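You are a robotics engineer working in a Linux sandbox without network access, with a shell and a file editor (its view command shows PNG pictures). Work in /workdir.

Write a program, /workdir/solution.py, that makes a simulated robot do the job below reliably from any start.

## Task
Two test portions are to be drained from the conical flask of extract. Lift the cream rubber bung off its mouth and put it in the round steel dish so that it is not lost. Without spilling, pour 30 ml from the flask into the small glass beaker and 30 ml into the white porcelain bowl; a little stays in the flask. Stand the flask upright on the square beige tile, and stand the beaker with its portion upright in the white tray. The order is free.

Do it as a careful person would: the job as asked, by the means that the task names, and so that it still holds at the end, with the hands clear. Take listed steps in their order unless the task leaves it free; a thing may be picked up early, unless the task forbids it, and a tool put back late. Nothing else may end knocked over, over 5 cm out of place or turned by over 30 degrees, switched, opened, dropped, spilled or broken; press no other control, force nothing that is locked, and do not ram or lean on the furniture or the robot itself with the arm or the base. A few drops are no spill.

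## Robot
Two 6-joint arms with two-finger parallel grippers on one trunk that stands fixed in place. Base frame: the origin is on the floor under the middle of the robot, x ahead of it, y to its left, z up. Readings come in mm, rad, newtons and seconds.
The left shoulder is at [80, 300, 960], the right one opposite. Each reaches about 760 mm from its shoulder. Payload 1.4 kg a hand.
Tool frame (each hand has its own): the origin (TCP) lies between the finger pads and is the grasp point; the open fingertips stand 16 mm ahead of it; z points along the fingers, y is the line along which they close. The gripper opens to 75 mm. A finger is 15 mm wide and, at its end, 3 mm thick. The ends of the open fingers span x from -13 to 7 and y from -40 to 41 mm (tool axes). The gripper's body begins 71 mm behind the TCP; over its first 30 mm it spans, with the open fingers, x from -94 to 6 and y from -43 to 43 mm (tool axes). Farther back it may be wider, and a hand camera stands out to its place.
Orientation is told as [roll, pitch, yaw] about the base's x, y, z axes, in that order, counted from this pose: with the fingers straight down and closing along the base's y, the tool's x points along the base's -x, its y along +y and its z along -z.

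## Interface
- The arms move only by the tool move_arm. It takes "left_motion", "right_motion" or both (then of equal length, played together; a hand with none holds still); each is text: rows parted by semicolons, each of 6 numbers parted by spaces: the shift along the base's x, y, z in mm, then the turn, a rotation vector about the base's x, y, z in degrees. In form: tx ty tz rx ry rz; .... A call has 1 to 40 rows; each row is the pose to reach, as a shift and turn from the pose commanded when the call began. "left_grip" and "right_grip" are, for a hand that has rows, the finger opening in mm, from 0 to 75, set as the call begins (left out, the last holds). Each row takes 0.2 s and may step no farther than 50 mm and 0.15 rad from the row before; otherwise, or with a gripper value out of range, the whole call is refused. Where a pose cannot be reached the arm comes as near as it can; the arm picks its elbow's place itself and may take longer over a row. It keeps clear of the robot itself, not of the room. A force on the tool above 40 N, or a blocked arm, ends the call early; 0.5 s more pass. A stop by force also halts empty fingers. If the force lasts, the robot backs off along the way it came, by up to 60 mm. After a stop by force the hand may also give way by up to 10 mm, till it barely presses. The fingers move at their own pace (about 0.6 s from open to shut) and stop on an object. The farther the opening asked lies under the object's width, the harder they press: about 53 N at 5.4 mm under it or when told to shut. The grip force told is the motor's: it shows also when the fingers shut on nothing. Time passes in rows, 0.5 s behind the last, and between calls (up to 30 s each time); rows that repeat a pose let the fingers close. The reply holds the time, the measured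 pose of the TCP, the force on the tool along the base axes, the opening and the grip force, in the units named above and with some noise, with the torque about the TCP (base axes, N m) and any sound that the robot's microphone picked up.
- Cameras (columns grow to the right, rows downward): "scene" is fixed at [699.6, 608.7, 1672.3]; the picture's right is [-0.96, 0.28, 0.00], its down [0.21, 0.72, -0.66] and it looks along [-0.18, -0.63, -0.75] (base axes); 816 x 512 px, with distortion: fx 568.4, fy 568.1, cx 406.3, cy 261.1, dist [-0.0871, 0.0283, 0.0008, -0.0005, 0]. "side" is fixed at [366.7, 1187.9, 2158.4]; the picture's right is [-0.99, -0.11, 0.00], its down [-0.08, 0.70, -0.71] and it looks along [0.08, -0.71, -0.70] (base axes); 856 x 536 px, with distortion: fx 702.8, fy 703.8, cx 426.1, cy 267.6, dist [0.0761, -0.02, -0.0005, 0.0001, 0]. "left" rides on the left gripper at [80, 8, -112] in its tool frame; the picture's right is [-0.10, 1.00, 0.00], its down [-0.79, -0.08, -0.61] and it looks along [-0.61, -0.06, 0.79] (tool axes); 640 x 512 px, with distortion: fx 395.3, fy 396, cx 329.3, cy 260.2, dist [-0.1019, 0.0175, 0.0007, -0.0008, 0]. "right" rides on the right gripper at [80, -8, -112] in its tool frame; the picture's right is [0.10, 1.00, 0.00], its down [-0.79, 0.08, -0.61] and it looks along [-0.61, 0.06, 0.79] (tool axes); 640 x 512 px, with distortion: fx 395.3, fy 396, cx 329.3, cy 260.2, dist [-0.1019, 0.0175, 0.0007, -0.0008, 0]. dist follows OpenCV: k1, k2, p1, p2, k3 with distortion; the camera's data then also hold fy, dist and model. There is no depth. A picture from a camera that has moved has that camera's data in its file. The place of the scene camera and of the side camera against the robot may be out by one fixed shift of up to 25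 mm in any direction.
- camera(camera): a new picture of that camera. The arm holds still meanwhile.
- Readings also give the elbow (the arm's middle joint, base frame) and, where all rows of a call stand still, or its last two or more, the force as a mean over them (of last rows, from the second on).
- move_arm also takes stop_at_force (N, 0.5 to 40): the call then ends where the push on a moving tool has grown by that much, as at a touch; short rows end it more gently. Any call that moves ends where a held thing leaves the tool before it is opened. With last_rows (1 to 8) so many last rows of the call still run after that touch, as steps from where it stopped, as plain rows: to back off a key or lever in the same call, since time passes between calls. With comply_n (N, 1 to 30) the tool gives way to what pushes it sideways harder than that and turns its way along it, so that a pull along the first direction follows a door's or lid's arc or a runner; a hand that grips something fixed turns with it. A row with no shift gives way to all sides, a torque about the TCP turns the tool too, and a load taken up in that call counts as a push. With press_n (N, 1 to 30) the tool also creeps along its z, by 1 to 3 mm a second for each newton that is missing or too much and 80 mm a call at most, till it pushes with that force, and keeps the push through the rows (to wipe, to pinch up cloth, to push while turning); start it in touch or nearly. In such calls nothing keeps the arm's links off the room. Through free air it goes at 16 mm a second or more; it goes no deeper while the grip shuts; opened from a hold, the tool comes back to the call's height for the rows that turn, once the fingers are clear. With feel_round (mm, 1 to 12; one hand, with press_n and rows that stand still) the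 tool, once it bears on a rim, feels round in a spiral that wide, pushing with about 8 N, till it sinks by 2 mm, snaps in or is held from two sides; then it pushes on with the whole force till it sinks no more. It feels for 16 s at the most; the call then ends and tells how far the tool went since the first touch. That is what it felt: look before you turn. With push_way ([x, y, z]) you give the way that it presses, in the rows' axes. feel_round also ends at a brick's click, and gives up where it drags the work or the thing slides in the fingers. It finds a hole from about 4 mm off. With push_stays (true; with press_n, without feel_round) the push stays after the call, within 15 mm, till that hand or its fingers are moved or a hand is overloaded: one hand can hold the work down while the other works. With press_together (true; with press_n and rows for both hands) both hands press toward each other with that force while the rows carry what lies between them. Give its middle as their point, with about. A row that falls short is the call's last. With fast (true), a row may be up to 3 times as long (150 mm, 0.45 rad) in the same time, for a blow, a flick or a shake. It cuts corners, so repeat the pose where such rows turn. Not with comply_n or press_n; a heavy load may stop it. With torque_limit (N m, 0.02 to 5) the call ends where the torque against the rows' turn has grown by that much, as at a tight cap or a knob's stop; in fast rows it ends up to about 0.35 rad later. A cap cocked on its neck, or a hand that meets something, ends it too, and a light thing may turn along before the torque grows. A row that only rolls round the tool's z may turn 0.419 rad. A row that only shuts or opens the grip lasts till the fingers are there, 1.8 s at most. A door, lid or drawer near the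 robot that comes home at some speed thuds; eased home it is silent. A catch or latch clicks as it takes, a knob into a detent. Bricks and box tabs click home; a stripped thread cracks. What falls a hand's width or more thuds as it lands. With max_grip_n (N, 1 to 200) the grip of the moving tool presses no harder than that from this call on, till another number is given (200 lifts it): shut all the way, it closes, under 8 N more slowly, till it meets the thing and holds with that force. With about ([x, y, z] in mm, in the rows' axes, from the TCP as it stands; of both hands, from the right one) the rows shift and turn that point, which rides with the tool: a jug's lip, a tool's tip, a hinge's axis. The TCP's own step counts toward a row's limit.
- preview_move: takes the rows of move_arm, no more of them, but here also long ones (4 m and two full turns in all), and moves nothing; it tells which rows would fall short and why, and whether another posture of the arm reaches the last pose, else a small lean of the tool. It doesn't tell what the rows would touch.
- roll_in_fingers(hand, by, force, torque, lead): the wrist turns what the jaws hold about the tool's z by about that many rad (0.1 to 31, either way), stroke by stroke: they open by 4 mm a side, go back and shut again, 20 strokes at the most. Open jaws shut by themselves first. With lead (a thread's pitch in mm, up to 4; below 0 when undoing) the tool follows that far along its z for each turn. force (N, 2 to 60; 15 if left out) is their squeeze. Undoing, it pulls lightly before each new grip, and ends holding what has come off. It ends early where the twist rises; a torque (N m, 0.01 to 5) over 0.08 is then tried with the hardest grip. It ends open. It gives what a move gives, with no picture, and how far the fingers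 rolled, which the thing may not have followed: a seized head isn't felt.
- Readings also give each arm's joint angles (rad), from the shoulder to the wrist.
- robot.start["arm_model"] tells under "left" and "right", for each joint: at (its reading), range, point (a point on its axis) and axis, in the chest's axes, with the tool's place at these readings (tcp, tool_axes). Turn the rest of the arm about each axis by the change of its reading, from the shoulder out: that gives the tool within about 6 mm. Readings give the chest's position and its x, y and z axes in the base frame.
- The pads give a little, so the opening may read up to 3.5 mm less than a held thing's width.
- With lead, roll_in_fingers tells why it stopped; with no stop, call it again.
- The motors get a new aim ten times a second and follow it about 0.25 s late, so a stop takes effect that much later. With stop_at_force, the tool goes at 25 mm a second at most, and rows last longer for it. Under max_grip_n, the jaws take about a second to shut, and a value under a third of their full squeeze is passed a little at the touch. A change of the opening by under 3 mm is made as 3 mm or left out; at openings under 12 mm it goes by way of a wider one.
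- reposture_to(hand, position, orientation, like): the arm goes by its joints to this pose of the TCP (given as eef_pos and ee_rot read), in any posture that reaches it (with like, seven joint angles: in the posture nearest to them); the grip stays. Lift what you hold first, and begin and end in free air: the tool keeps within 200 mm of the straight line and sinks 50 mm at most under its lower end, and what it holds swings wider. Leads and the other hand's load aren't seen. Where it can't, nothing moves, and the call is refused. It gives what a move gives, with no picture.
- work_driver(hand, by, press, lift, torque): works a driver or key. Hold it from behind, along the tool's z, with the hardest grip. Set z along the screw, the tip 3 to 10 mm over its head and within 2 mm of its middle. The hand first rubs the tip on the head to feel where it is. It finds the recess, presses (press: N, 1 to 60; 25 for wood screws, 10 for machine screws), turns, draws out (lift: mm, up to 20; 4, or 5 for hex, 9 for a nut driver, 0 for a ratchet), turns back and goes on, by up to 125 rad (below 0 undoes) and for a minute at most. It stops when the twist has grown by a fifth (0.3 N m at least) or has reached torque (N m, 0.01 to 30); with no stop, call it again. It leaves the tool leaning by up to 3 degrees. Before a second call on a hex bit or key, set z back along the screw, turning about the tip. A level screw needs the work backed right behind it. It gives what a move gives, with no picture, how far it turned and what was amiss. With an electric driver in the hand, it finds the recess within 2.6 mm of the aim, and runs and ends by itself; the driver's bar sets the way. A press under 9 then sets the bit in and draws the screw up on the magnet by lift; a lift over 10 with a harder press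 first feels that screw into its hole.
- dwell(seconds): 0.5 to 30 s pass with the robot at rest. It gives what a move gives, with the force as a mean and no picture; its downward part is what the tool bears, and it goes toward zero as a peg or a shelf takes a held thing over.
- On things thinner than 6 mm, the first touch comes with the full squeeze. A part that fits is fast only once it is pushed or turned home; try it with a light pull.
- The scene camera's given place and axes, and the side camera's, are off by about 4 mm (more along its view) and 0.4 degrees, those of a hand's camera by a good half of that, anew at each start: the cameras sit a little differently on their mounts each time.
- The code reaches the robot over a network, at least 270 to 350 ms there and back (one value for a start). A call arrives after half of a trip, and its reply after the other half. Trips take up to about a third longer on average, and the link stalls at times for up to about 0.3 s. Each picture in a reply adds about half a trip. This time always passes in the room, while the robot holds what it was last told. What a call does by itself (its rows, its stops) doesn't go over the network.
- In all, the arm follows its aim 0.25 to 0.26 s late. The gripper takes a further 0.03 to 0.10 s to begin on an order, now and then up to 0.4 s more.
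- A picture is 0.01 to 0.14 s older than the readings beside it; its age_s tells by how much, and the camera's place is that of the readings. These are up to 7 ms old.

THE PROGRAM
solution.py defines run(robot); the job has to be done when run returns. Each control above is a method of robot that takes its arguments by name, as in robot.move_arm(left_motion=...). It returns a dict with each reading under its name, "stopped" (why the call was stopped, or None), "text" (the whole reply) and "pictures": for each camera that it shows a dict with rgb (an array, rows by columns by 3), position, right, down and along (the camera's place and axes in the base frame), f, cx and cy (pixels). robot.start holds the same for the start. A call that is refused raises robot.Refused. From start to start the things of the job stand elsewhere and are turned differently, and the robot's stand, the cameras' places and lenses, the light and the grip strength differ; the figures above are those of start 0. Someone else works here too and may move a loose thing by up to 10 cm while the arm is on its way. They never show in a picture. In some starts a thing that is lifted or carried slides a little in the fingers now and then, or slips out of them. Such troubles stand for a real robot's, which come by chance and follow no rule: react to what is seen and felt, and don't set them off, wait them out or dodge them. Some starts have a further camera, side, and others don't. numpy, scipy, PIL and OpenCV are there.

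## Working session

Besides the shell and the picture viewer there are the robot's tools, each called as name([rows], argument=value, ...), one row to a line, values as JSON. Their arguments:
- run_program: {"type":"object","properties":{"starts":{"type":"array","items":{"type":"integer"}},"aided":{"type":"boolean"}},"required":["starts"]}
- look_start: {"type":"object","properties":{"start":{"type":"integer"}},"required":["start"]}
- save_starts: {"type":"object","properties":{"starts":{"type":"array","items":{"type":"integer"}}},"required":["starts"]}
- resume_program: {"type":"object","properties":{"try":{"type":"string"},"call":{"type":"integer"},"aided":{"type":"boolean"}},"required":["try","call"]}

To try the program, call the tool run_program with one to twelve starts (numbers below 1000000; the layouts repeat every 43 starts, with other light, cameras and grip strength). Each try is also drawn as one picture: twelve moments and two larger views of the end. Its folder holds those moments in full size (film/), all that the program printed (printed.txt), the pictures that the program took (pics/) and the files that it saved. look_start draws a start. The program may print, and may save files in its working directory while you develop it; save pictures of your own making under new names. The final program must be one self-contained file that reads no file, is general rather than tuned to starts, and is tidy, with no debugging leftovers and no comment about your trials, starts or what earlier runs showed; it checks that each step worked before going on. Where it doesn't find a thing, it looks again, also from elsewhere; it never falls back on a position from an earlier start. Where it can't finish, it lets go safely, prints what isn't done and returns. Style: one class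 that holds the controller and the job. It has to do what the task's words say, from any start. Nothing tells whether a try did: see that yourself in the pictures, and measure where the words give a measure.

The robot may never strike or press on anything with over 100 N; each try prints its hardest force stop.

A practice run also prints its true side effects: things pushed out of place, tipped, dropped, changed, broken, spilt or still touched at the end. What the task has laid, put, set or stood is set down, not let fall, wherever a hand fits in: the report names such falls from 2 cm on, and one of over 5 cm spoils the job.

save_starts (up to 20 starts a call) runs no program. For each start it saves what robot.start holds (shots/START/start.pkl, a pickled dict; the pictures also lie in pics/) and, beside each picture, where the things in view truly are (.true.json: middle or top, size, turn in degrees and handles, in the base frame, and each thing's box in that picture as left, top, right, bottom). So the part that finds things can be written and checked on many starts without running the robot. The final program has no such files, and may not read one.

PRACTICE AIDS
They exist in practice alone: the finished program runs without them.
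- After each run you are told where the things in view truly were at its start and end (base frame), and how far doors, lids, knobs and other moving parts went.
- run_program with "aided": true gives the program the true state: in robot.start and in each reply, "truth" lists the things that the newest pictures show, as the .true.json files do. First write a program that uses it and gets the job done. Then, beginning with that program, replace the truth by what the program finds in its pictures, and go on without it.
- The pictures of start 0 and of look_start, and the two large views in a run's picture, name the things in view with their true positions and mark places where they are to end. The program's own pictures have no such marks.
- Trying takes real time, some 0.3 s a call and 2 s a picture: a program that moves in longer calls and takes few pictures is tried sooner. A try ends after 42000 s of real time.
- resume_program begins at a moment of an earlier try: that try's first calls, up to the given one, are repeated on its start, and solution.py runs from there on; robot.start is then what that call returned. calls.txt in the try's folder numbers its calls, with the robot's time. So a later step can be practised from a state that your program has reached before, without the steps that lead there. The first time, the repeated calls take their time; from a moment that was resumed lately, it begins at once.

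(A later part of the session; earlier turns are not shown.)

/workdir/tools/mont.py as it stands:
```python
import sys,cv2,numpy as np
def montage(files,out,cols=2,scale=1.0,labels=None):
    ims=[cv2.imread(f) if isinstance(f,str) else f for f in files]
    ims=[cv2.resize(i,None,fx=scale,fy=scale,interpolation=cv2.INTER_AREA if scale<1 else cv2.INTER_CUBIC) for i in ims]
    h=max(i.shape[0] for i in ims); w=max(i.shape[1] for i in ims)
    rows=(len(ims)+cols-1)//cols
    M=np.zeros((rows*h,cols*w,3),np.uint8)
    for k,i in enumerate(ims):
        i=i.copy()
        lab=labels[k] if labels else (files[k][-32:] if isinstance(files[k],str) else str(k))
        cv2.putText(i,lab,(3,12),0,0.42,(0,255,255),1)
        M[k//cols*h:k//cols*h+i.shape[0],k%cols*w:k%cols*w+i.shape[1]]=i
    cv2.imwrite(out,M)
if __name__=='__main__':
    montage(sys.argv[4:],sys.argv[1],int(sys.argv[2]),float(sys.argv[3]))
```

View /workdir/view/m1.png

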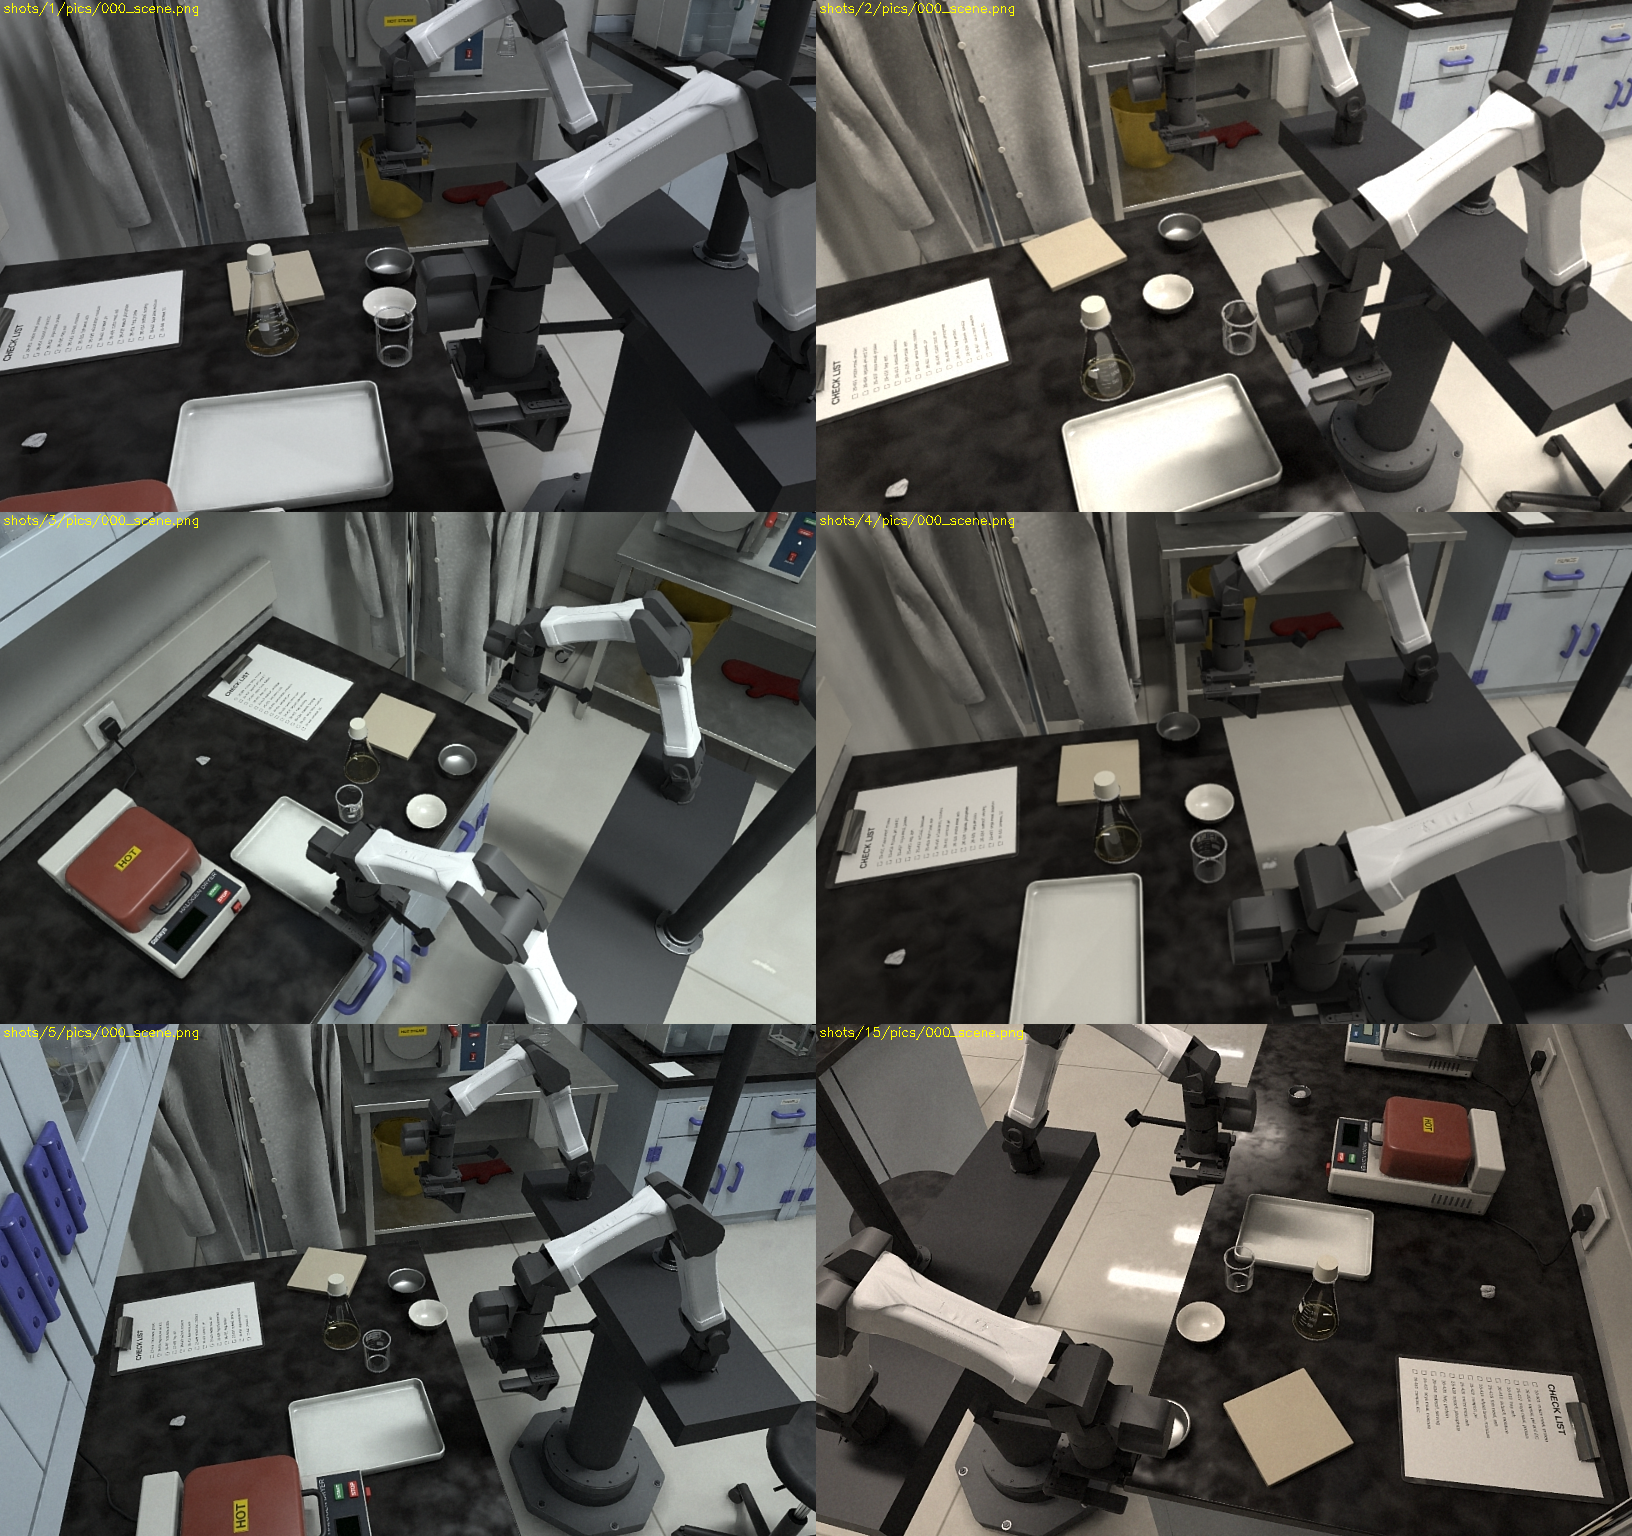

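View /workdir/view/m2.png

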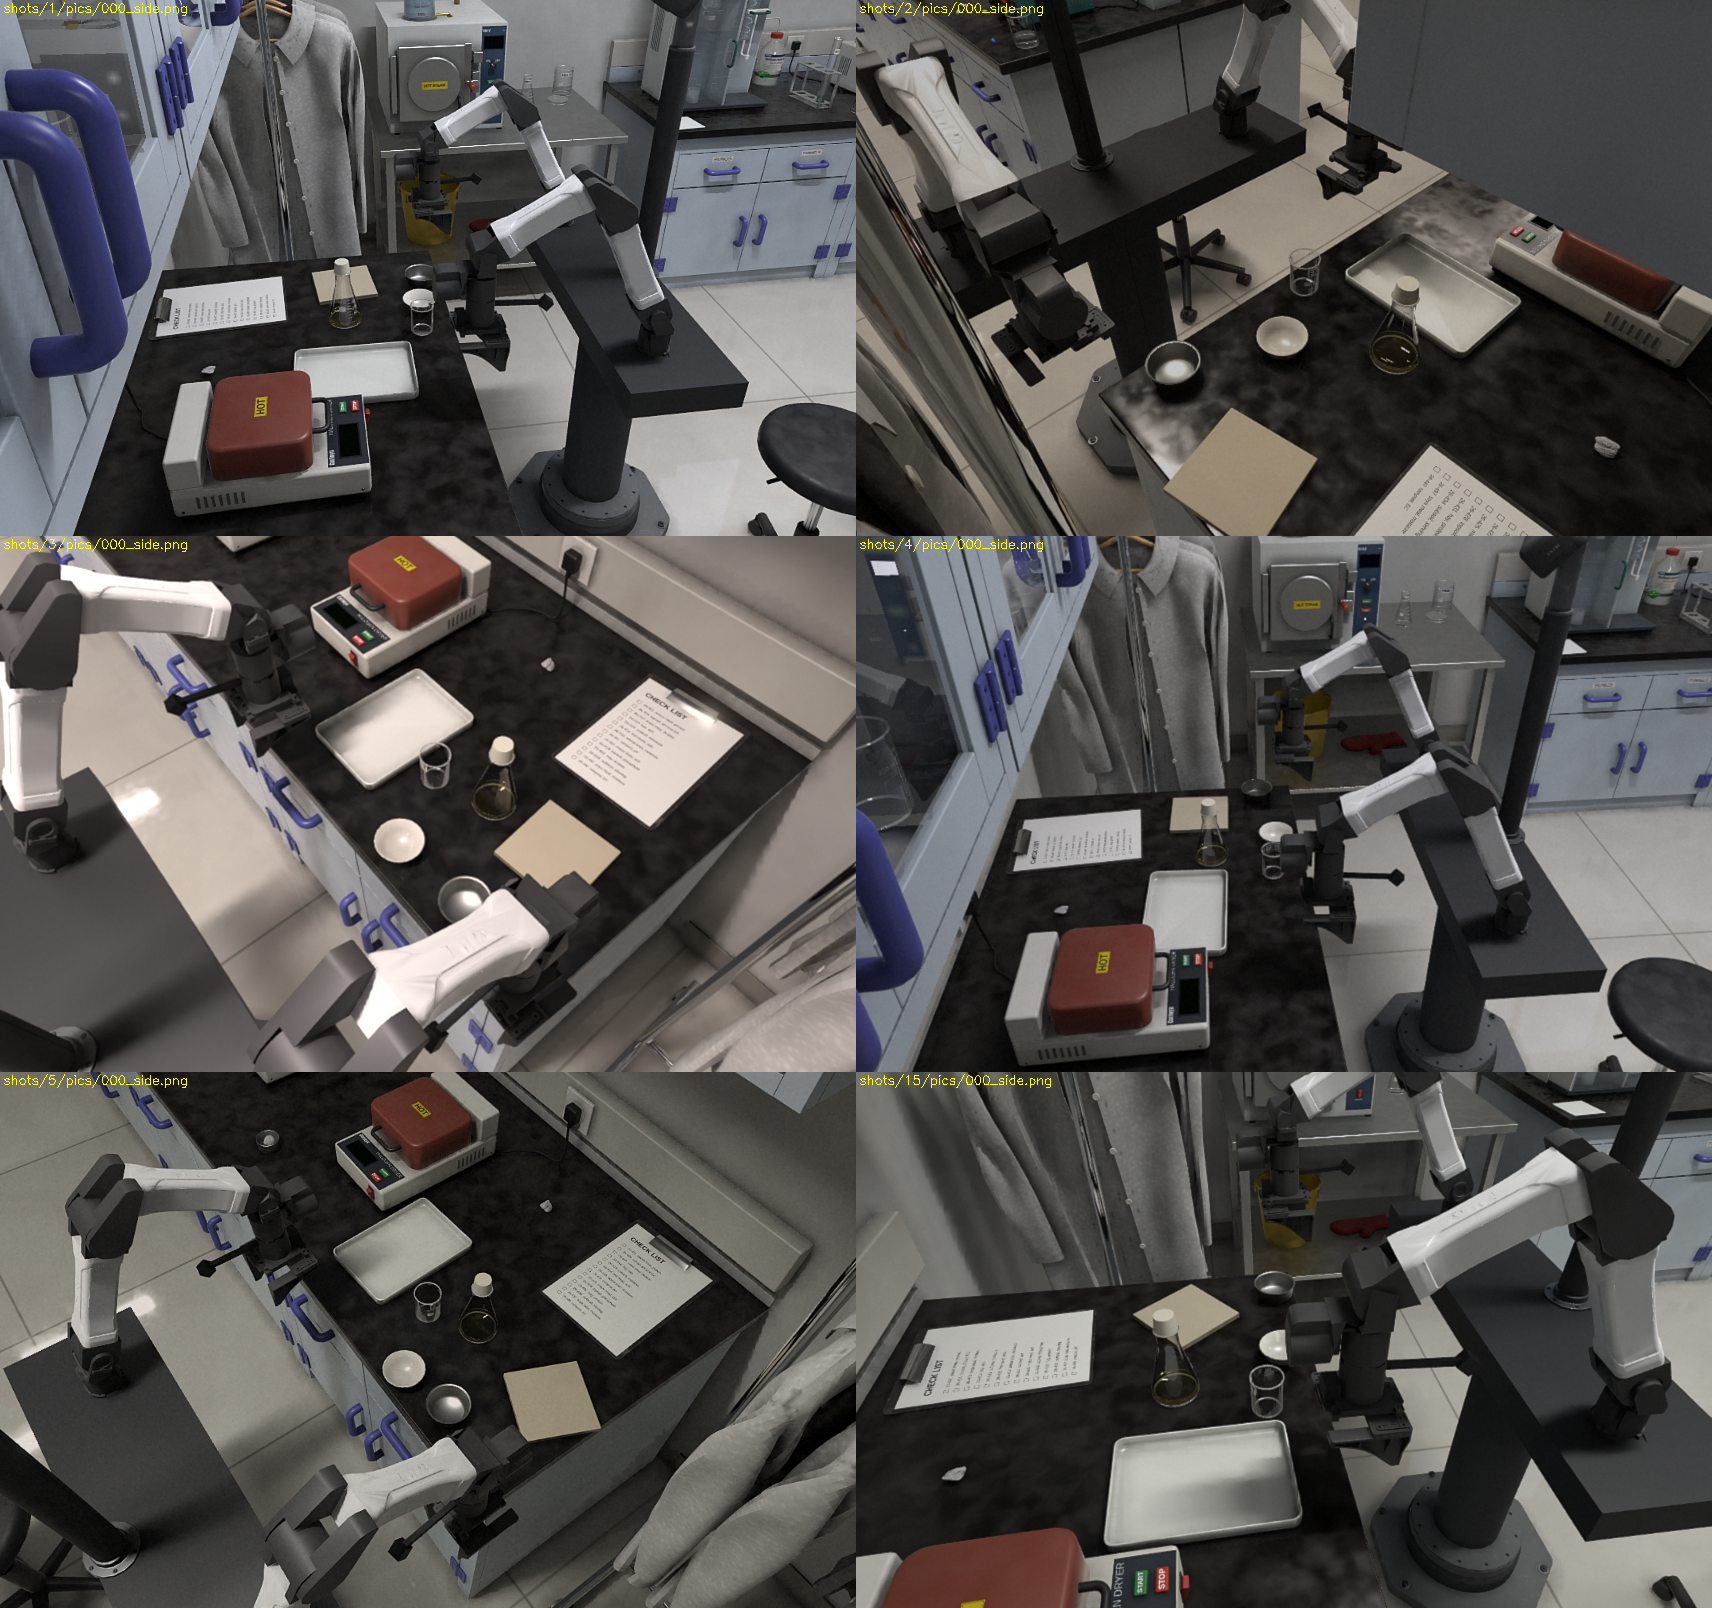

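```bash
cd /workdir; cat > tools/kin.py <<'E'
import numpy as np
from scipy.spatial.transform import Rotation as Rot
R0=np.diag([-1.,1.,-1.])
def rot(v): return Rot.from_rotvec(v).as_matrix()
def rvec(R): return Rot.from_matrix(R).as_rotvec()
def read_R(rpy): return Rot.from_euler('xyz',rpy).as_matrix()@R0
def to_rpy(R): return Rot.from_matrix(R@R0.T).as_euler('xyz')
def toolR(yaw,down,roll=0):
    """yaw: heading, down: degrees below horizontal (90 = straight down), roll about tool z"""
    return rot([0,0,np.radians(yaw)])@rot([0,np.radians(down-90),0])@R0@rot([0,0,np.radians(roll)])
class Arm:
    def __init__(s,start,side):
        m=start['arm_model'][side]; k=[0,1,3,4,5,6]
        o=np.array([0,0,960.])
        s.at=np.array(m['at'])[k]; s.rng=np.array(m['range'])[k]; s.pt=np.array(m['point'])[k]+o; s.ax=np.array(m['axis'])[k]
        s.ax/=np.linalg.norm(s.ax,axis=1)[:,None]
        s.tcp=np.array(m['tcp'])+o; s.R=Rot.from_matrix(np.array(m['tool_axes']).T).as_matrix()
    def fk(s,q,full=False):
        R=np.eye(3); t=np.zeros(3); P=[];A=[]
        for i in range(6):
            P.append(R@s.pt[i]+t); A.append(R@s.ax[i])
            Ri=rot(s.ax[i]*(q[i]-s.at[i])); t=t+R@(s.pt[i]-Ri@s.pt[i]); R=R@Ri
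        p=R@s.tcp+t; Rt=R@s.R
        if full: return p,Rt,np.array(P),np.array(A)
        return p,Rt
    def ik(s,p,R,q0=None,n=60):
        q=(s.at if q0 is None else np.array(q0)).copy()
        for it in range(n):
            pp,RR,P,A=s.fk(q,True)
            e=np.r_[p-pp,200*rvec(R@RR.T)]
            if np.linalg.norm(e)<0.05: break
            J=np.r_[np.cross(A,pp-P).T,200*A.T]
            dq=np.linalg.solve(J.T@J+60*np.eye(6),J.T@e)
            dq*=min(1,0.4/np.abs(dq).max())
            q=np.clip(q+dq,s.rng[:,0],s.rng[:,1]); q[2]=max(q[2],0.25)
        return q,np.linalg.norm(e[:3]),np.degrees(np.linalg.norm(e[3:])/200)
E
cat > tools/exp_base.py <<'E'
import json,pickle,time
class X:
    def __init__(s,robot):
        s.r=robot; s.last=robot.start; s.cmd={}
        for h in ('left','right'):
            s.cmd[h]=(np.array(s.last[h+'_eef_pos'],float),read_R(s.last[h+'_ee_rot']))
        s.log=[]
    def meas(s,h): return np.array(s.last[h+'_eef_pos'],float),read_R(s.last[h+'_ee_rot'])
    def rec(s,tag,r):
        s.last={**s.last,**r}
        s.log.append((tag,{k:(v if k!='pictures' else {c:{a:b for a,b in p.items() if a!='rgb'} for c,p in v.items()}) for k,v in r.items()},dict(s.cmd)))
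    def save(s): pickle.dump(s.log,open('log.pkl','wb'))
    def go(s,h,p,R,step=30,rstep=0.1,hold=1,grip=None,**kw):
        p=np.array(p,float)
        while True:
            p0,Rc=s.cmd[h]; dp=p-p0; dr=rvec(R@Rc.T)
            n=max(1,int(np.ceil(max(np.linalg.norm(dp)/step,np.linalg.norm(dr)/rstep))))
            m=min(n,40-hold)
            fr=[(i+1)/n for i in range(m)]+[m/n]*hold
            rows=';'.join(' '.join('%.3f'%v for v in np.r_[dp*f,np.degrees(dr*f)]) for f in fr)
            a={h+'_motion':rows,**kw}
            if grip is not None: a[h+'_grip']=grip
            r=s.r.move_arm(**a)
            s.cmd[h]=(p0+dp*m/n,rot(dr*m/n)@Rc)
            s.rec('move',r)
            pm,Rm=s.meas(h)
            print('go',h,'t',r['t'],'cmd',s.cmd[h][0].round(1),'err',(pm-s.cmd[h][0]).round(1),np.degrees(rvec(Rm@s.cmd[h][1].T)).round(2),'q',r[h+'_joint angles'],'F',r[h+'_contact_force'],'w',r[h+'_grip_width'],r[h+'_finger_force'],r['stopped'],list(r.get('pictures',{})))
            if m==n or r['stopped']: return r
    def cam(s,c):
        r=s.r.camera(camera=c); s.rec('cam '+c,r); return r
E
cat > /tmp/e1.py <<'E'
def run(robot):
    x=X(robot)
    print(robot.start['truth'])
    T={t['name']:np.array(t['centre']) for t in robot.start['truth']['things']} if isinstance(robot.start['truth'],dict) else {t['name']:np.array(t['centre']) for t in robot.start['truth']}
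    r=x.go('right',[420,-300,1050],toolR(0,90)); print(r['text']); print(r.keys())
    r=x.go('left',[420,300,1050],toolR(0,90))
    r=x.cam('right'); print(r['text']); print(r.keys())
    x.cam('left')
    x.go('right',[560,-150,1050],toolR(20,80)); x.cam('right')
    x.go('right',[660,-90,1000],toolR(20,70)); x.cam('right')
    x.go('right',[720,-63,1000],toolR(20,75)); x.cam('right');x.cam('scene');x.cam('side')
    x.go('right',[500,-250,1050],toolR(0,90)); x.cam('right')
    x.go('right',[500,-269,920],toolR(0,90)); x.cam('right')
    x.go('left',[580,75,1050],toolR(-20,90)); x.cam('left')
    x.go('left',[580,75,920],toolR(-20,90)); x.cam('left')
    x.go('left',[520,-30,920],toolR(-30,80)); x.cam('left')
    x.go('left',[520,100,1000],toolR(-30,80)); x.cam('left')
    x.save()
E
cat tools/kin.py tools/exp_base.py /tmp/e1.py > solution.py
```

```text
(no output)
```

run_program(starts=[0], aided=true)

```text
start 0: the program ran to its end; ended at 28 s after 24 calls; force stops 0; side effects: none; picture: runs/003_start0/film.png
truly, at the start (base frame, mm): rubber bung middle [719.0, -63.0, 939.0], turned -20.0 degrees; steel weighing dish middle [492.0, -269.0, 805.0], turned 89.0 degrees; conical flask middle [720.0, -63.0, 857.0], turned -20.0 degrees; small beaker middle [580.0, 75.0, 824.0], turned -83.0 degrees; evaporating dish middle [509.0, -52.0, 805.0], turned -70.0 degrees; cooling tile middle [693.0, -253.0, 794.0], turned -158.0 degrees; enamel tray middle [714.0, 233.0, 799.0], turned -174.0 degrees; moisture analyser power switch middle [676.0, 390.0, 833.0], turned to -0.0 degrees (shut 0.0, open 24.0); moisture analyser stop key middle [697.0, 395.0, 865.0], slid to -0.0 (shut 0.0, open 3.0); moisture analyser start key middle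 [720.0, 395.0, 865.0], slid to -0.0 (shut 0.0, open 3.0); weighing left drawer middle [625.0, 327.0, 576.0], slid to 0.0 (shut 0.0, open 360.0)
truly, at the end (base frame, mm): rubber bung middle [719.0, -63.0, 939.0], turned -20.0 degrees; steel weighing dish middle [492.0, -269.0, 805.0], turned 89.0 degrees; conical flask middle [720.0, -63.0, 857.0], turned -20.0 degrees; small beaker middle [580.0, 75.0, 824.0], turned -83.0 degrees; evaporating dish middle [509.0, -52.0, 805.0], turned -70.0 degrees; cooling tile middle [693.0, -253.0, 794.0], turned -158.0 degrees; enamel tray middle [714.0, 233.0, 799.0], turned -174.0 degrees; moisture analyser power switch middle [676.0, 390.0, 833.0], turned to -0.0 degrees (shut 0.0, open 24.0); moisture analyser stop key middle [697.0, 395.0, 865.0], slid to -0.0 (shut 0.0, open 3.0); moisture analyser start key middle [720.0, 395.0, 865.0], slid to -0.0 (shut 0.0, open 3.0)
truly, parts that move: moisture analyser power switch turns from 0 (shut) to 24 (open) degrees: -0 at the start, -0 to -0 on the way, -0 at the end; moisture analyser stop key slides from 0 (shut) to 3 (open) mm: -0 at the start, -0 to -0 on the way, -0 at the end; moisture analyser start key slides from 0 (shut) to 3 (open) mm: -0 at the start, -0 to -0 on the way, -0 at the end; weighing left drawer slides from 0 (shut) to 360 (open) mm: 0 at the start, 0 to 0 on the way, 0 at the end; weighing right drawer slides from 0 (shut) to 360 (open) mm: 0 at the start, 0 to 0 on the way, 0 at the end
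d 0.0 rad)
right joints allow a turn about the tool's z of: [2.094, -2.094]
chest position: [-0.0, -0.2, 960.0]
chest axes: [[1.0, 0.0, 0.0], [0.0, 1.0, 0.0], [0.0, 0.0, 1.0]]
dict_keys(['stopped', 'text', 't', 'left_eef_pos', 'left_ee_rot', 'left_contact_force', 'left_moment', 'left_grip_width', 'left_finger_force', 'left_joint angles', 'left_elbow', 'right_eef_pos', 'right_ee_rot', 'right_contact_force', 'right_moment', 'right_grip_width', 'right_finger_force', 'right_joint angles', 'right_elbow', 'right hand out of reach, approached as far as the arm can', "right joints allow a turn about the tool's z of", 'chest position', 'chest axes', 'truth', 'pictures'])
go left t 3.6 cmd [ 420.  300. 1050.] err [ -3.5  -1.8 -46.7] [ 0.11 -1.72 -0.46] q [0.007, 0.501, 0.0, 1.096, 1.513, 1.573, -0.003] F [2.1, -0.3, 0.5] w 75.1 0.0 None []
taken
dict_keys(['stopped', 'text', 'taken', 'truth', 'pictures'])
go right t 5.9 cmd [ 560. -150. 1050.] err [-128.1 -131.2  -47.9] [ -1.51   7.47 -17.17] q [0.051, 0.565, 0.0, 1.002, 1.532, 1.573, 0.003] F [-6.1, -1.0, -3.7] w 75.1 0.0 None []
go right t 8.5 cmd [ 660.  -90. 1000.] err [-126.7 -131.3  -46.7] [  1.18   8.03 -16.9 ] q [0.147, 0.918, 0.0, 0.585, 1.419, 1.545, 0.103] F [-8.3, -1.9, -3.1] w 75.1 0.1 None []
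go right t 10.3 cmd [ 720.  -63. 1000.] err [-168.5 -150.   -45.2] [  3.08   0.43 -16.58] q [0.157, 1.037, 0.0, 0.354, 1.482, 1.545, 0.106] F [-4.6, 0.5, -1.8] w 75.1 0.1 None []
go right t 14.9 cmd [ 500. -250. 1050.] err [-179.8 -153.2  -51.2] [ -0.88   3.1  -16.86] q [-0.353, 0.246, 0.0, 1.484, 1.461, 1.597, -0.058] F [6.5, -3.0, 3.9] w 75.1 0.0 None []
go right t 17.6 cmd [ 500. -269.  920.] err [-179.8 -152.5  -46. ] [ -1.08   2.49 -17.04] q [-0.405, 0.335, 0.0, 1.871, 0.974, 1.599, -0.106] F [0.8, -0.2, 1.7] w 75.1 0.0 None []
go left t 19.1 cmd [ 580.   75. 1050.] err [-159.5  219.4  -48. ] [-0.34 -1.87 19.2 ] q [0.016, 0.517, 0.0, 1.079, 1.513, 1.571, 0.002] F [-6.0, 0.0, -3.5] w 75.1 0.0 None []
go left t 21.7 cmd [580.  75. 920.] err [-160.4  217.8  -42.7] [-0.26 -1.41 19.02] q [0.019, 0.536, 0.0, 1.548, 1.031, 1.571, 0.002] F [-0.4, 0.5, 2.4] w 75.1 0.1 None []
go left t 24.3 cmd [520. -30. 920.] err [-162.1  217.6  -50.9] [-2.56  1.59 18.89] q [0.326, 0.267, 0.0, 1.958, 0.745, 1.543, 0.14] F [3.0, -0.7, 0.3] w 75.1 0.0 None []
go left t 27.1 cmd [ 520.  100. 1000.] err [-163.1  217.   -52.8] [-2.72  1.82 19.26] q [-0.072, 0.134, 0.0, 1.798, 1.068, 1.478, -0.248] F [-3.5, -0.5, -3.3] w 75.1 0.0 None []
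```

```bash
cd /workdir; ls runs/003_start0 runs/003_start0/*/; head -c 6000 runs/003_start0/printed.txt; cat runs/003_start0/calls.txt | cut -c1-200 | head -30
```

```text
runs/003_start0:
calls.txt
film
film.png
log.pkl
pics
printed.txt
solution.py

runs/003_start0/film/:
00_0s.png
01_0s.png
02_6s.png
03_6s.png
04_11s.png
05_11s.png
06_18s.png
07_18s.png
08_24s.png
09_24s.png
10_28s.png
11_28s.png

runs/003_start0/pics/:
000_left.json
000_left.png
000_right.json
000_right.png
000_scene.json
000_scene.png
000_side.json
000_side.png
003_right.json
003_right.png
004_left.json
004_left.png
007_right.json
007_right.png
009_right.json
009_right.png
011_right.json
011_right.png
012_scene.json
012_scene.png
013_side.json
013_side.png
015_right.json
015_right.png
018_right.json
018_right.png
020_left.json
020_left.png
022_left.json
022_left.png
025_left.json
025_left.png
027_left.json
027_left.png
[{'name': 'rubber bung', 'centre': [719.0, -63.0, 939.0], 'size': [38.0, 38.0, 26.0], 'yaw': -20.0, 'tilt': 0, 'foot_top_z': [926.0, 952.0]}, {'name': 'steel weighing dish', 'centre': [492.0, -269.0, 805.0], 'size': [83.0, 85.0, 34.0], 'yaw': 89.0, 'tilt': 0, 'foot_top_z': [788.0, 822.0]}, {'name': 'conical flask', 'centre': [720.0, -63.0, 857.0], 'size': [81.0, 83.0, 138.0], 'yaw': -20.0, 'tilt': 0, 'foot_top_z': [788.0, 926.0]}, {'name': 'small beaker', 'centre': [580.0, 75.0, 824.0], 'size': [56.0, 53.0, 72.0], 'yaw': -83.0, 'tilt': 0, 'foot_top_z': [788.0, 860.0]}, {'name': 'evaporating dish', 'centre': [509.0, -52.0, 805.0], 'size': [84.0, 84.0, 33.0], 'yaw': -70.0, 'tilt': 0, 'foot_top_z': [788.0, 821.0]}, {'name': 'cooling tile', 'centre': [693.0, -253.0, 794.0], 'size': [150.0, 150.0, 12.0], 'yaw': -158.0, 'tilt': 0, 'foot_top_z': [788.0, 800.0]}, {'name': 'enamel tray', 'centre':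 [714.0, 233.0, 799.0], 'size': [260.0, 180.0, 22.0], 'yaw': -174.0, 'tilt': 0, 'foot_top_z': [788.0, 810.0]}, {'name': 'moisture analyser power switch', 'centre': [676.0, 390.0, 833.0], 'moves': 'turns', 'axis': [0.0, 1.0, 0.0], 'pivot': [680.0, 390.0, 834.0], 'now': -0.0, 'shut_open': [0.0, 24.0]}, {'name': 'moisture analyser stop key', 'centre': [697.0, 395.0, 865.0], 'moves': 'slides', 'axis': [0.0, 0.0, -1.0], 'now': -0.0, 'shut_open': [0.0, 3.0]}, {'name': 'moisture analyser start key', 'centre': [720.0, 395.0, 865.0], 'moves': 'slides', 'axis': [0.0, 0.0, -1.0], 'now': -0.0, 'shut_open': [0.0, 3.0]}, {'name': 'weighing left drawer', 'centre': [625.0, 327.0, 576.0], 'handles': [[432.0, 328.0, 598.0]], 'moves': 'slides', 'axis': [-1.0, 0.0, 0.0], 'now': 0.0, 'shut_open': [0.0, 360.0]}]
go right t 1.7 cmd [ 420. -300. 1050.] err [ -7.6  -2.4 -46.7] [-0.4  -1.03 -0.12] q [-0.003, 0.496, 0.0, 1.107, 1.522, 1.578, -0.002] F [-5.6, -1.8, -2.4] w 75.1 0.0 None []
t: 1.7
left_eef_pos: [398.3, 298.6, 885.1]
left_ee_rot: [0.002, -0.005, -0.01]
left_contact_force: [-0.6, -0.5, -1.1]
left_moment: [0.04, -0.04, 0.01]
left_grip_width: 75.1
left_finger_force: 0.0
left_joint angles: [0.005, 0.466, 0.0, 1.627, 1.044, 1.573, -0.005]
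left_elbow: [199.0, 299.0, 1195.8]
right_eef_pos: [412.4, -302.4, 1003.3]
right_ee_rot: [-0.007, -0.018, -0.002]
right_contact_force: [-5.6, -1.8, -2.4]
right_moment: [0.01, -0.05, -0.01]
right_grip_width: 75.1
right_finger_force: 0.0
right_joint angles: [-0.003, 0.496, 0.0, 1.107, 1.522, 1.578, -0.002]
right_elbow: [205.8, -301.0, 1191.9]
right hand out of reach, approached as far as the arm can: row 5 (row 5: joint 4 at its end (1 is at the shoulder); short by 21.0 mm and 0.0 rad)
right joints allow a turn about the tool's z of: [2.094, -2.094]
chest position: [-0.0, -0.2, 960.0]
chest axes: [[1.0, 0.0, 0.0], [0.0, 1.0, 0.0], [0.0, 0.0, 1.0]]
dict_keys(['stopped', 'text', 't', 'left_eef_pos', 'left_ee_rot', 'left_contact_force', 'left_moment', 'left_grip_width', 'left_finger_force', 'left_joint angles', 'left_elbow', 'right_eef_pos', 'right_ee_rot', 'right_contact_force', 'right_moment', 'right_grip_width', 'right_finger_force', 'right_joint angles', 'right_elbow', 'right hand out of reach, approached as far as the arm can', "right joints allow a turn about the tool's z of", 'chest position', 'chest axes', 'truth', 'pictures'])
go left t 3.6 cmd [ 420.  300. 1050.] err [ -3.5  -1.8 -46.7] [ 0.11 -1.72 -0.46] q [0.007, 0.501, 0.0, 1.096, 1.513, 1.573, -0.003] F [2.1, -0.3, 0.5] w 75.1 0.0 None []
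taken
dict_keys(['stopped', 'text', 'taken', 'truth', 'pictures'])
go right t 5.9 cmd [ 560. -150. 1050.] err [-128.1 -131.2  -47.9] [ -1.51   7.47 -17.17] q [0.051, 0.565, 0.0, 1.002, 1.532, 1.573, 0.003] F [-6.1, -1.0, -3.7] w 75.1 0.0 None []
go right t 8.5 cmd [ 660.  -90. 1000.] err [-126.7 -131.3  -46.7] [  1.18   8.03 -16.9 ] q [0.147, 0.918, 0.0, 0.585, 1.419, 1.545, 0.103] F [-8.3, -1.9, -3.1] w 75.1 0.1 None []
go right t 10.3 cmd [ 720.  -63. 1000.] err [-168.5 -150.   -45.2] [  3.08   0.43 -16.58] q [0.157, 1.037, 0.0, 0.354, 1.482, 1.545, 0.106] F [-4.6, 0.5, -1.8] w 75.1 0.1 None []
go right t 14.9 cmd [ 500. -250. 1050.] err [-179.8 -153.2  -51.2] [ -0.88   3.1  -16.86] q [-0.353, 0.246, 0.0, 1.484, 1.461, 1.597, -0.058] F [6.5, -3.0, 3.9] w 75.1 0.0 None []
go right t 17.6 cmd [ 500. -269.  920.] err [-179.8 -152.5  -46. ] [ -1.08   2.49 -17.04] q [-0.405, 0.335, 0.0, 1.871, 0.974, 1.599, -0.106] F [0.8, -0.2, 1.7] w 75.1 0.0 None []
go left t 19.1 cmd [ 580.   75. 1050.] err [-159.5  219.4  -48. ] [-0.34 -1.87 19.2 ] q [0.016, 0.517, 0.0, 1.079, 1.513, 1.571, 0.002] F [-6.0, 0.0, -3.5] w 75.1 0.0 None []
go left t 21.7 cmd [580.  75. 920.] err [-160.4  217.8  -42.7] [-0.26 -1.41 19.02] q [0.019, 0.536, 0.0, 1.548, 1.031, 1.571, 0.002] F [-0.4, 0.5, 2.4] w 75.1 0.1 None []
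go left t 24.3 cmd [520. -30. 920.] err [-162.1  217.6  -50.9] [-2.56  1.59 18.89] q [0.326, 0.267, 0.0, 1.958, 0.745, 1.543, 0.14] F [3.0, -0.7, 0.3] w 75.1 0.0 None []
go left t 27.1 cmd [ 520.  100. 1000.] err [-163.1  217.   -52.8] [-2.72  1.82 19.26] q [-0.072, 0.134, 0.0, 1.798, 1.068, 1.478, -0.248] F [-3.5, -0.5, -3.3] w 75.1 0.0 None []
1 1.7 s move_arm
2 3.6 s move_arm
3 4.0 s camera
4 4.5 s camera
5 5.9 s move_arm
6 6.2 s camera
7 8.5 s move_arm
8 8.8 s camera
9 10.3 s move_arm
10 10.7 s camera
11 11.2 s camera
12 11.7 s camera
13 14.9 s move_arm
14 15.3 s camera
15 17.6 s move_arm
16 17.9 s camera
17 19.1 s move_arm
18 19.5 s camera
19 21.7 s move_arm
20 22.1 s camera
21 24.3 s move_arm
22 24.6 s camera
23 27.1 s move_arm
24 27.4 s camera
```

View /workdir/runs/003_start0/film.png

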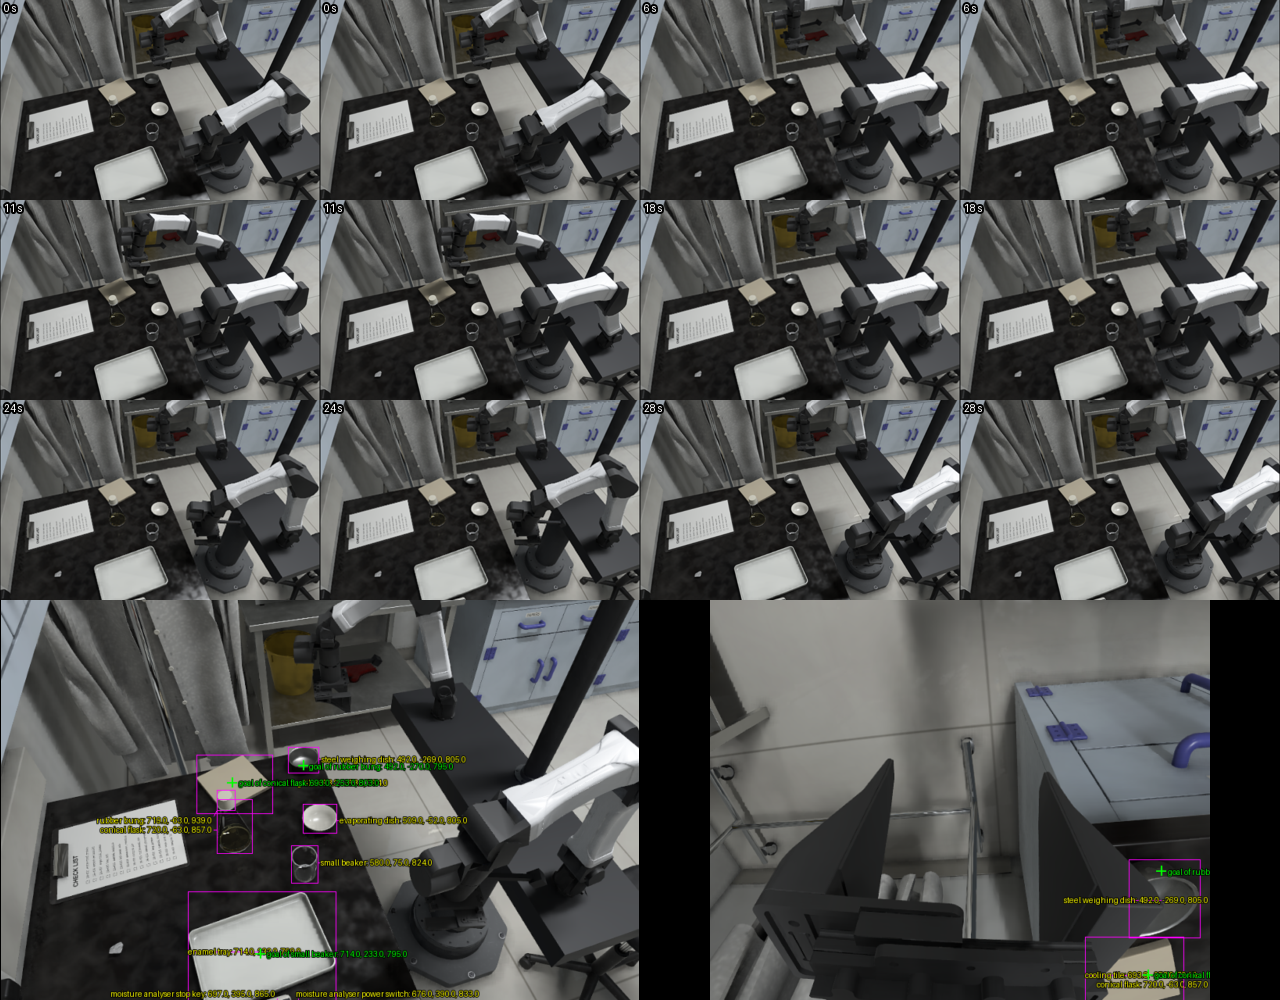

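```bash
cd /workdir; cat >> tools/exp_base.py <<'E'
    def setup(s):
        s.arm={h:Arm(s.r.start,h) for h in ('left','right')}
    def q(s,h): return np.array(s.last[h+'_joint angles'])[[0,1,3,4,5,6]]
    def goj(s,h,p,R,hold=1,grip=None,**kw):
        """joint-space straight path"""
        A=s.arm[h]; p0,Rc=s.cmd[h]
        qa,_,_=A.ik(p0,Rc,s.q(h)); qb,e,er=A.ik(np.array(p,float),R,qa)
        if e>1 or er>1: print('UNREACHABLE',h,p,e,er,qb); return None
        n=max(1,int(np.ceil(max(np.abs(qb-qa).max()/0.06,np.linalg.norm(p-p0)/25))))
        poses=[A.fk(qa+(qb-qa)*(i+1)/n) for i in range(n)]
        return s.play(h,poses,hold,grip,**kw)
    def play(s,h,poses,hold=1,grip=None,**kw):
        poses=poses+[poses[-1]]*hold
        while poses:
            part,poses=poses[:40],poses[40:]
            p0,Rc=s.cmd[h]
            rows=';'.join(' '.join('%.3f'%v for v in np.r_[p-p0,np.degrees(rvec(R@Rc.T))]) for p,R in part)
            a={h+'_motion':rows,**kw}
            if grip is not None: a[h+'_grip']=grip
            r=s.r.move_arm(**a); s.cmd[h]=part[-1]; s.rec('move',r)
            pm,Rm=s.meas(h)
            print('go',h,'t',r['t'],'cmd',s.cmd[h][0].round(1),'err',(pm-s.cmd[h][0]).round(1),np.degrees(rvec(Rm@s.cmd[h][1].T)).round(2),'q',r[h+'_joint angles'],'F',r[h+'_contact_force'],'w',r[h+'_grip_width'],r[h+'_finger_force'],r['stopped'],[(k,v) for k,v in r.items() if 'reach' in k or 'sound' in k])
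            if r['stopped']: break
        return r
    def look(s,h,target,dist,elev,off=20,daz=0):
        b=np.array([60,300 if h=='left' else -300]); t=np.array(target,float)
        az=np.degrees(np.arctan2(*(t[:2]-b)[::-1]))+daz
        R=toolR(az,elev+off)
        v=toolR(az,elev)[:,2]
        p=t-dist*v-R@np.array([80,8 if h=='left' else -8,-112])
        r=s.goj(h,p,R)
        if r is not None: return s.cam(h)
E
cat > /tmp/e1.py <<'E'
def run(robot):
    x=X(robot); x.setup()
    T={t['name']:np.array(t['centre']) for t in robot.start['truth']}
    F=T['conical flask'];B=T['small beaker'];W=T['evaporating dish'];S=T['steel weighing dish']
    x.goj('right',[430,-300,1000],toolR(0,70))
    x.goj('left',[430,300,1000],toolR(0,70))
    x.look('right',S,260,70)
    x.look('right',S,230,50)
    x.look('right',S,230,35)
    x.look('right',W,260,50)
    x.look('right',W,200,70)
    x.look('right',W,200,35)
    x.look('right',W,200,20)
    x.look('right',F,400,35)
    x.look('right',F,300,25)
    x.look('right',F,260,12)
    x.look('right',F+[0,0,-40],200,20)
    x.look('right',F+[0,0,70],200,0)
    x.look('right',F+[0,0,70],200,20)
    x.look('right',F+[0,0,70],400,20)
    x.goj('right',[430,-300,1000],toolR(0,70))
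    x.look('left',B,300,45)
    x.look('left',B,200,55)
    x.look('left',B,200,30)
    x.look('left',B,200,12)
    x.look('left',B,300,30)
    x.look('left',T['enamel tray'],380,45)
    x.save()
E
cat tools/kin.py tools/exp_base.py /tmp/e1.py > solution.py
```

```text
(no output)
```

run_program(starts=[0], aided=true)

```text
start 0: the program ran to its end; ended at 77 s after 37 calls; force stops 0; side effects: none; picture: runs/004_start0/film.png
truly, at the start (base frame, mm): rubber bung middle [719.0, -63.0, 939.0], turned -20.0 degrees; steel weighing dish middle [492.0, -269.0, 805.0], turned 89.0 degrees; conical flask middle [720.0, -63.0, 857.0], turned -20.0 degrees; small beaker middle [580.0, 75.0, 824.0], turned -83.0 degrees; evaporating dish middle [509.0, -52.0, 805.0], turned -70.0 degrees; cooling tile middle [693.0, -253.0, 794.0], turned -158.0 degrees; enamel tray middle [714.0, 233.0, 799.0], turned -174.0 degrees; moisture analyser power switch middle [676.0, 390.0, 833.0], turned to -0.0 degrees (shut 0.0, open 24.0); moisture analyser stop key middle [697.0, 395.0, 865.0], slid to -0.0 (shut 0.0, open 3.0); moisture analyser start key middle [720.0, 395.0, 865.0], slid to -0.0 (shut 0.0, open 3.0); weighing left drawer middle [625.0, 327.0, 576.0], slid to 0.0 (shut 0.0, open 360.0)
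truly, at the end (base frame, mm): rubber bung middle [719.0, -63.0, 939.0], turned -20.0 degrees; steel weighing dish middle [492.0, -269.0, 805.0], turned 89.0 degrees; conical flask middle [720.0, -63.0, 857.0], turned -20.0 degrees; small beaker middle [580.0, 75.0, 824.0], turned -83.0 degrees; evaporating dish middle [509.0, -52.0, 805.0], turned -70.0 degrees; cooling tile middle [693.0, -253.0, 794.0], turned -158.0 degrees; enamel tray middle [714.0, 233.0, 799.0], turned -174.0 degrees; moisture analyser stop key middle [697.0, 395.0, 865.0], slid to -0.0 (shut 0.0, open 3.0); moisture analyser power switch middle [676.0, 390.0, 833.0], turned to -0.0 degrees (shut 0.0, open 24.0); moisture analyser start key middle [720.0, 395.0, 865.0], slid to -0.0 (shut 0.0, open 3.0); moisture analyser lid middle [857.0, 450.0, 913.0], turned to -0.0 degrees (shut 0.0, open 85.0); moisture analyser middle [845.0, 450.0, 858.0], turned -90.0 degrees; weighing left drawer middle [625.0, 327.0, 576.0], slid to 0.0 (shut 0.0, open 360.0)
truly, parts that move: moisture analyser power switch turns from 0 (shut) to 24 (open) degrees: -0 at the start, -0 to -0 on the way, -0 at the end; moisture analyser stop key slides from 0 (shut) to 3 (open) mm: -0 at the start, -0 to -0 on the way, -0 at the end; moisture analyser start key slides from 0 (shut) to 3 (open) mm: -0 at the start, -0 to -0 on the way, -0 at the end; weighing left drawer slides from 0 (shut) to 360 (open) mm: 0 at the start, 0 to 0 on the way, 0 at the end; weighing right drawer slides from 0 (shut) to 360 (open) mm: 0 at the start, 0 to 0 on the way, 0 at the end; moisture analyser lid turns from 0 (shut) to 85 (open) degrees: -0 at the start, -0 to -0 on the way, -0 at the end
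60.7 -69.5 862.7] err [-0.7 -1.2 -4.4] [-0.32  0.98 -0.11] q [0.524, 0.356, 0.0, 2.133, -0.202, 1.585, 0.016] F [3.3, 1.5, -1.0] w 75.1 0.1 None []
go right t 33.6 cmd [ 531.1 -122.3 1040.6] err [-0.9  1.8  2.3] [ 0.14 -0.38  0.13] q [0.368, 0.564, 0.0, 0.92, 1.04, 1.583, 0.017] F [-6.3, -1.3, -3.4] w 75.1 0.1 None []
go right t 37.2 cmd [ 589.2 -101.5  961.1] err [-2.3  1.1  6. ] [ 0.26 -0.37  0.19] q [0.365, 0.611, 0.0, 1.237, 0.503, 1.58, 0.012] F [0.1, 0.7, 0.9] w 75.1 0.0 None []
go right t 40.7 cmd [607.2 -95.  919.5] err [-1.   0.6 -6.7] [-0.21  1.22  0.18] q [0.361, 0.616, 0.0, 1.578, -0.044, 1.581, 0.01] F [5.7, 2.7, -0.1] w 75.1 0.0 None []
go right t 44.5 cmd [669.6 -72.6 874.7] err [-0.6  1.5  6.3] [ 0.16 -0.88  0.18] q [0.363, 1.0, 0.0, 0.953, 0.3, 1.585, 0.007] F [-8.2, -2.7, 0.4] w 75.1 0.0 None []
go right t 47.9 cmd [653.9 -78.2 963.9] err [-0.9  1.2 -8.4] [-0.27  1.17  0.1 ] q [0.363, 0.684, 0.0, 1.456, -0.197, 1.587, 0.009] F [5.1, 2.0, -0.5] w 75.1 0.0 None []
UNREACHABLE right [669.56205659 -72.61165625 984.69537183] 14.872963199821163 1.4627678025494044 [0.35925543 1.16262398 0.25       0.8820551  1.58174795 0.00924498]
go right t 52.0 cmd [ 492.7 -136.1 1053.1] err [ 2.9  0.9 -0.9] [ 0.18 -0.5   0.07] q [0.367, 0.14, 0.0, 1.6, 0.52, 1.587, 0.012] F [4.2, 1.2, 1.2] w 75.1 0.1 None []
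go right t 55.5 cmd [ 430. -300. 1000.] err [-0.3  1.5  1.3] [-0.16 -0.63  0.11] q [0.007, 0.211, 0.0, 1.506, 1.065, 1.576, 0.002] F [0.8, 1.5, 0.2] w 75.1 0.1 None []
go left t 58.3 cmd [492.1 104.3 968.4] err [-0.7  1.8  2.7] [-0.23 -0.   -0.02] q [0.422, 0.557, 0.0, 1.161, 0.986, 1.574, 0.014] F [-5.8, 1.7, -1.4] w 75.1 0.1 None []
UNREACHABLE left [569.06474458  71.01482119 900.35223992] 94.32119865231277 12.252653221494407 [0.42268458 1.33746879 0.25       1.5062364  1.57439455 0.01384261]
go left t 62.3 cmd [540.2  83.5 889.6] err [ 1.5 -0.   7.1] [-0.4  -0.38  0.01] q [0.422, 0.576, 0.0, 1.529, 0.328, 1.578, 0.014] F [0.9, -0.3, 1.6] w 75.1 0.0 None []
go left t 66.2 cmd [523.3  90.8 874. ] err [-0.1  0.7 -6.1] [0.48 1.12 0.19] q [0.428, 0.457, 0.0, 2.046, -0.353, 1.59, 0.012] F [2.4, -1.1, -0.9] w 75.1 0.1 None []
go left t 70.3 cmd [460.7 117.9 939.6] err [-1.2  0.9 -7.7] [ 0.22  0.73 -0.11] q [0.428, 0.225, 0.0, 1.873, 0.36, 1.583, 0.016] F [-0.2, 0.1, -2.3] w 75.1 0.1 None []
go left t 76.3 cmd [ 565.1  240.2 1000. ] err [-0.1 -1.6  4.7] [-0.08 -0.72 -0.34] q [0.122, 0.819, 0.0, 0.585, 1.29, 1.578, 0.012] F [-6.4, 0.2, -2.6] w 75.1 0.1 None []
```

```bash
cd /workdir; ls runs/004_start0/pics/*.png | tr '\n' ' '; F=($(ls runs/004_start0/pics/*.png | grep -v 000_)); python3 tools/mont.py view/m1.png 3 1 ${F[@]:0:9};  python3 tools/mont.py view/m2.png 3 1 ${F[@]:9:9}
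```

```text
runs/004_start0/pics/000_left.png runs/004_start0/pics/000_right.png runs/004_start0/pics/000_scene.png runs/004_start0/pics/000_side.png runs/004_start0/pics/005_right.png runs/004_start0/pics/007_right.png runs/004_start0/pics/010_right.png runs/004_start0/pics/013_right.png runs/004_start0/pics/015_right.png runs/004_start0/pics/018_right.png runs/004_start0/pics/021_right.png runs/004_start0/pics/023_right.png runs/004_start0/pics/026_right.png runs/004_start0/pics/028_right.png runs/004_start0/pics/031_right.png runs/004_start0/pics/033_right.png runs/004_start0/pics/037_left.png runs/004_start0/pics/040_left.png runs/004_start0/pics/042_left.png runs/004_start0/pics/045_left.png runs/004_start0/pics/048_left.png 
```

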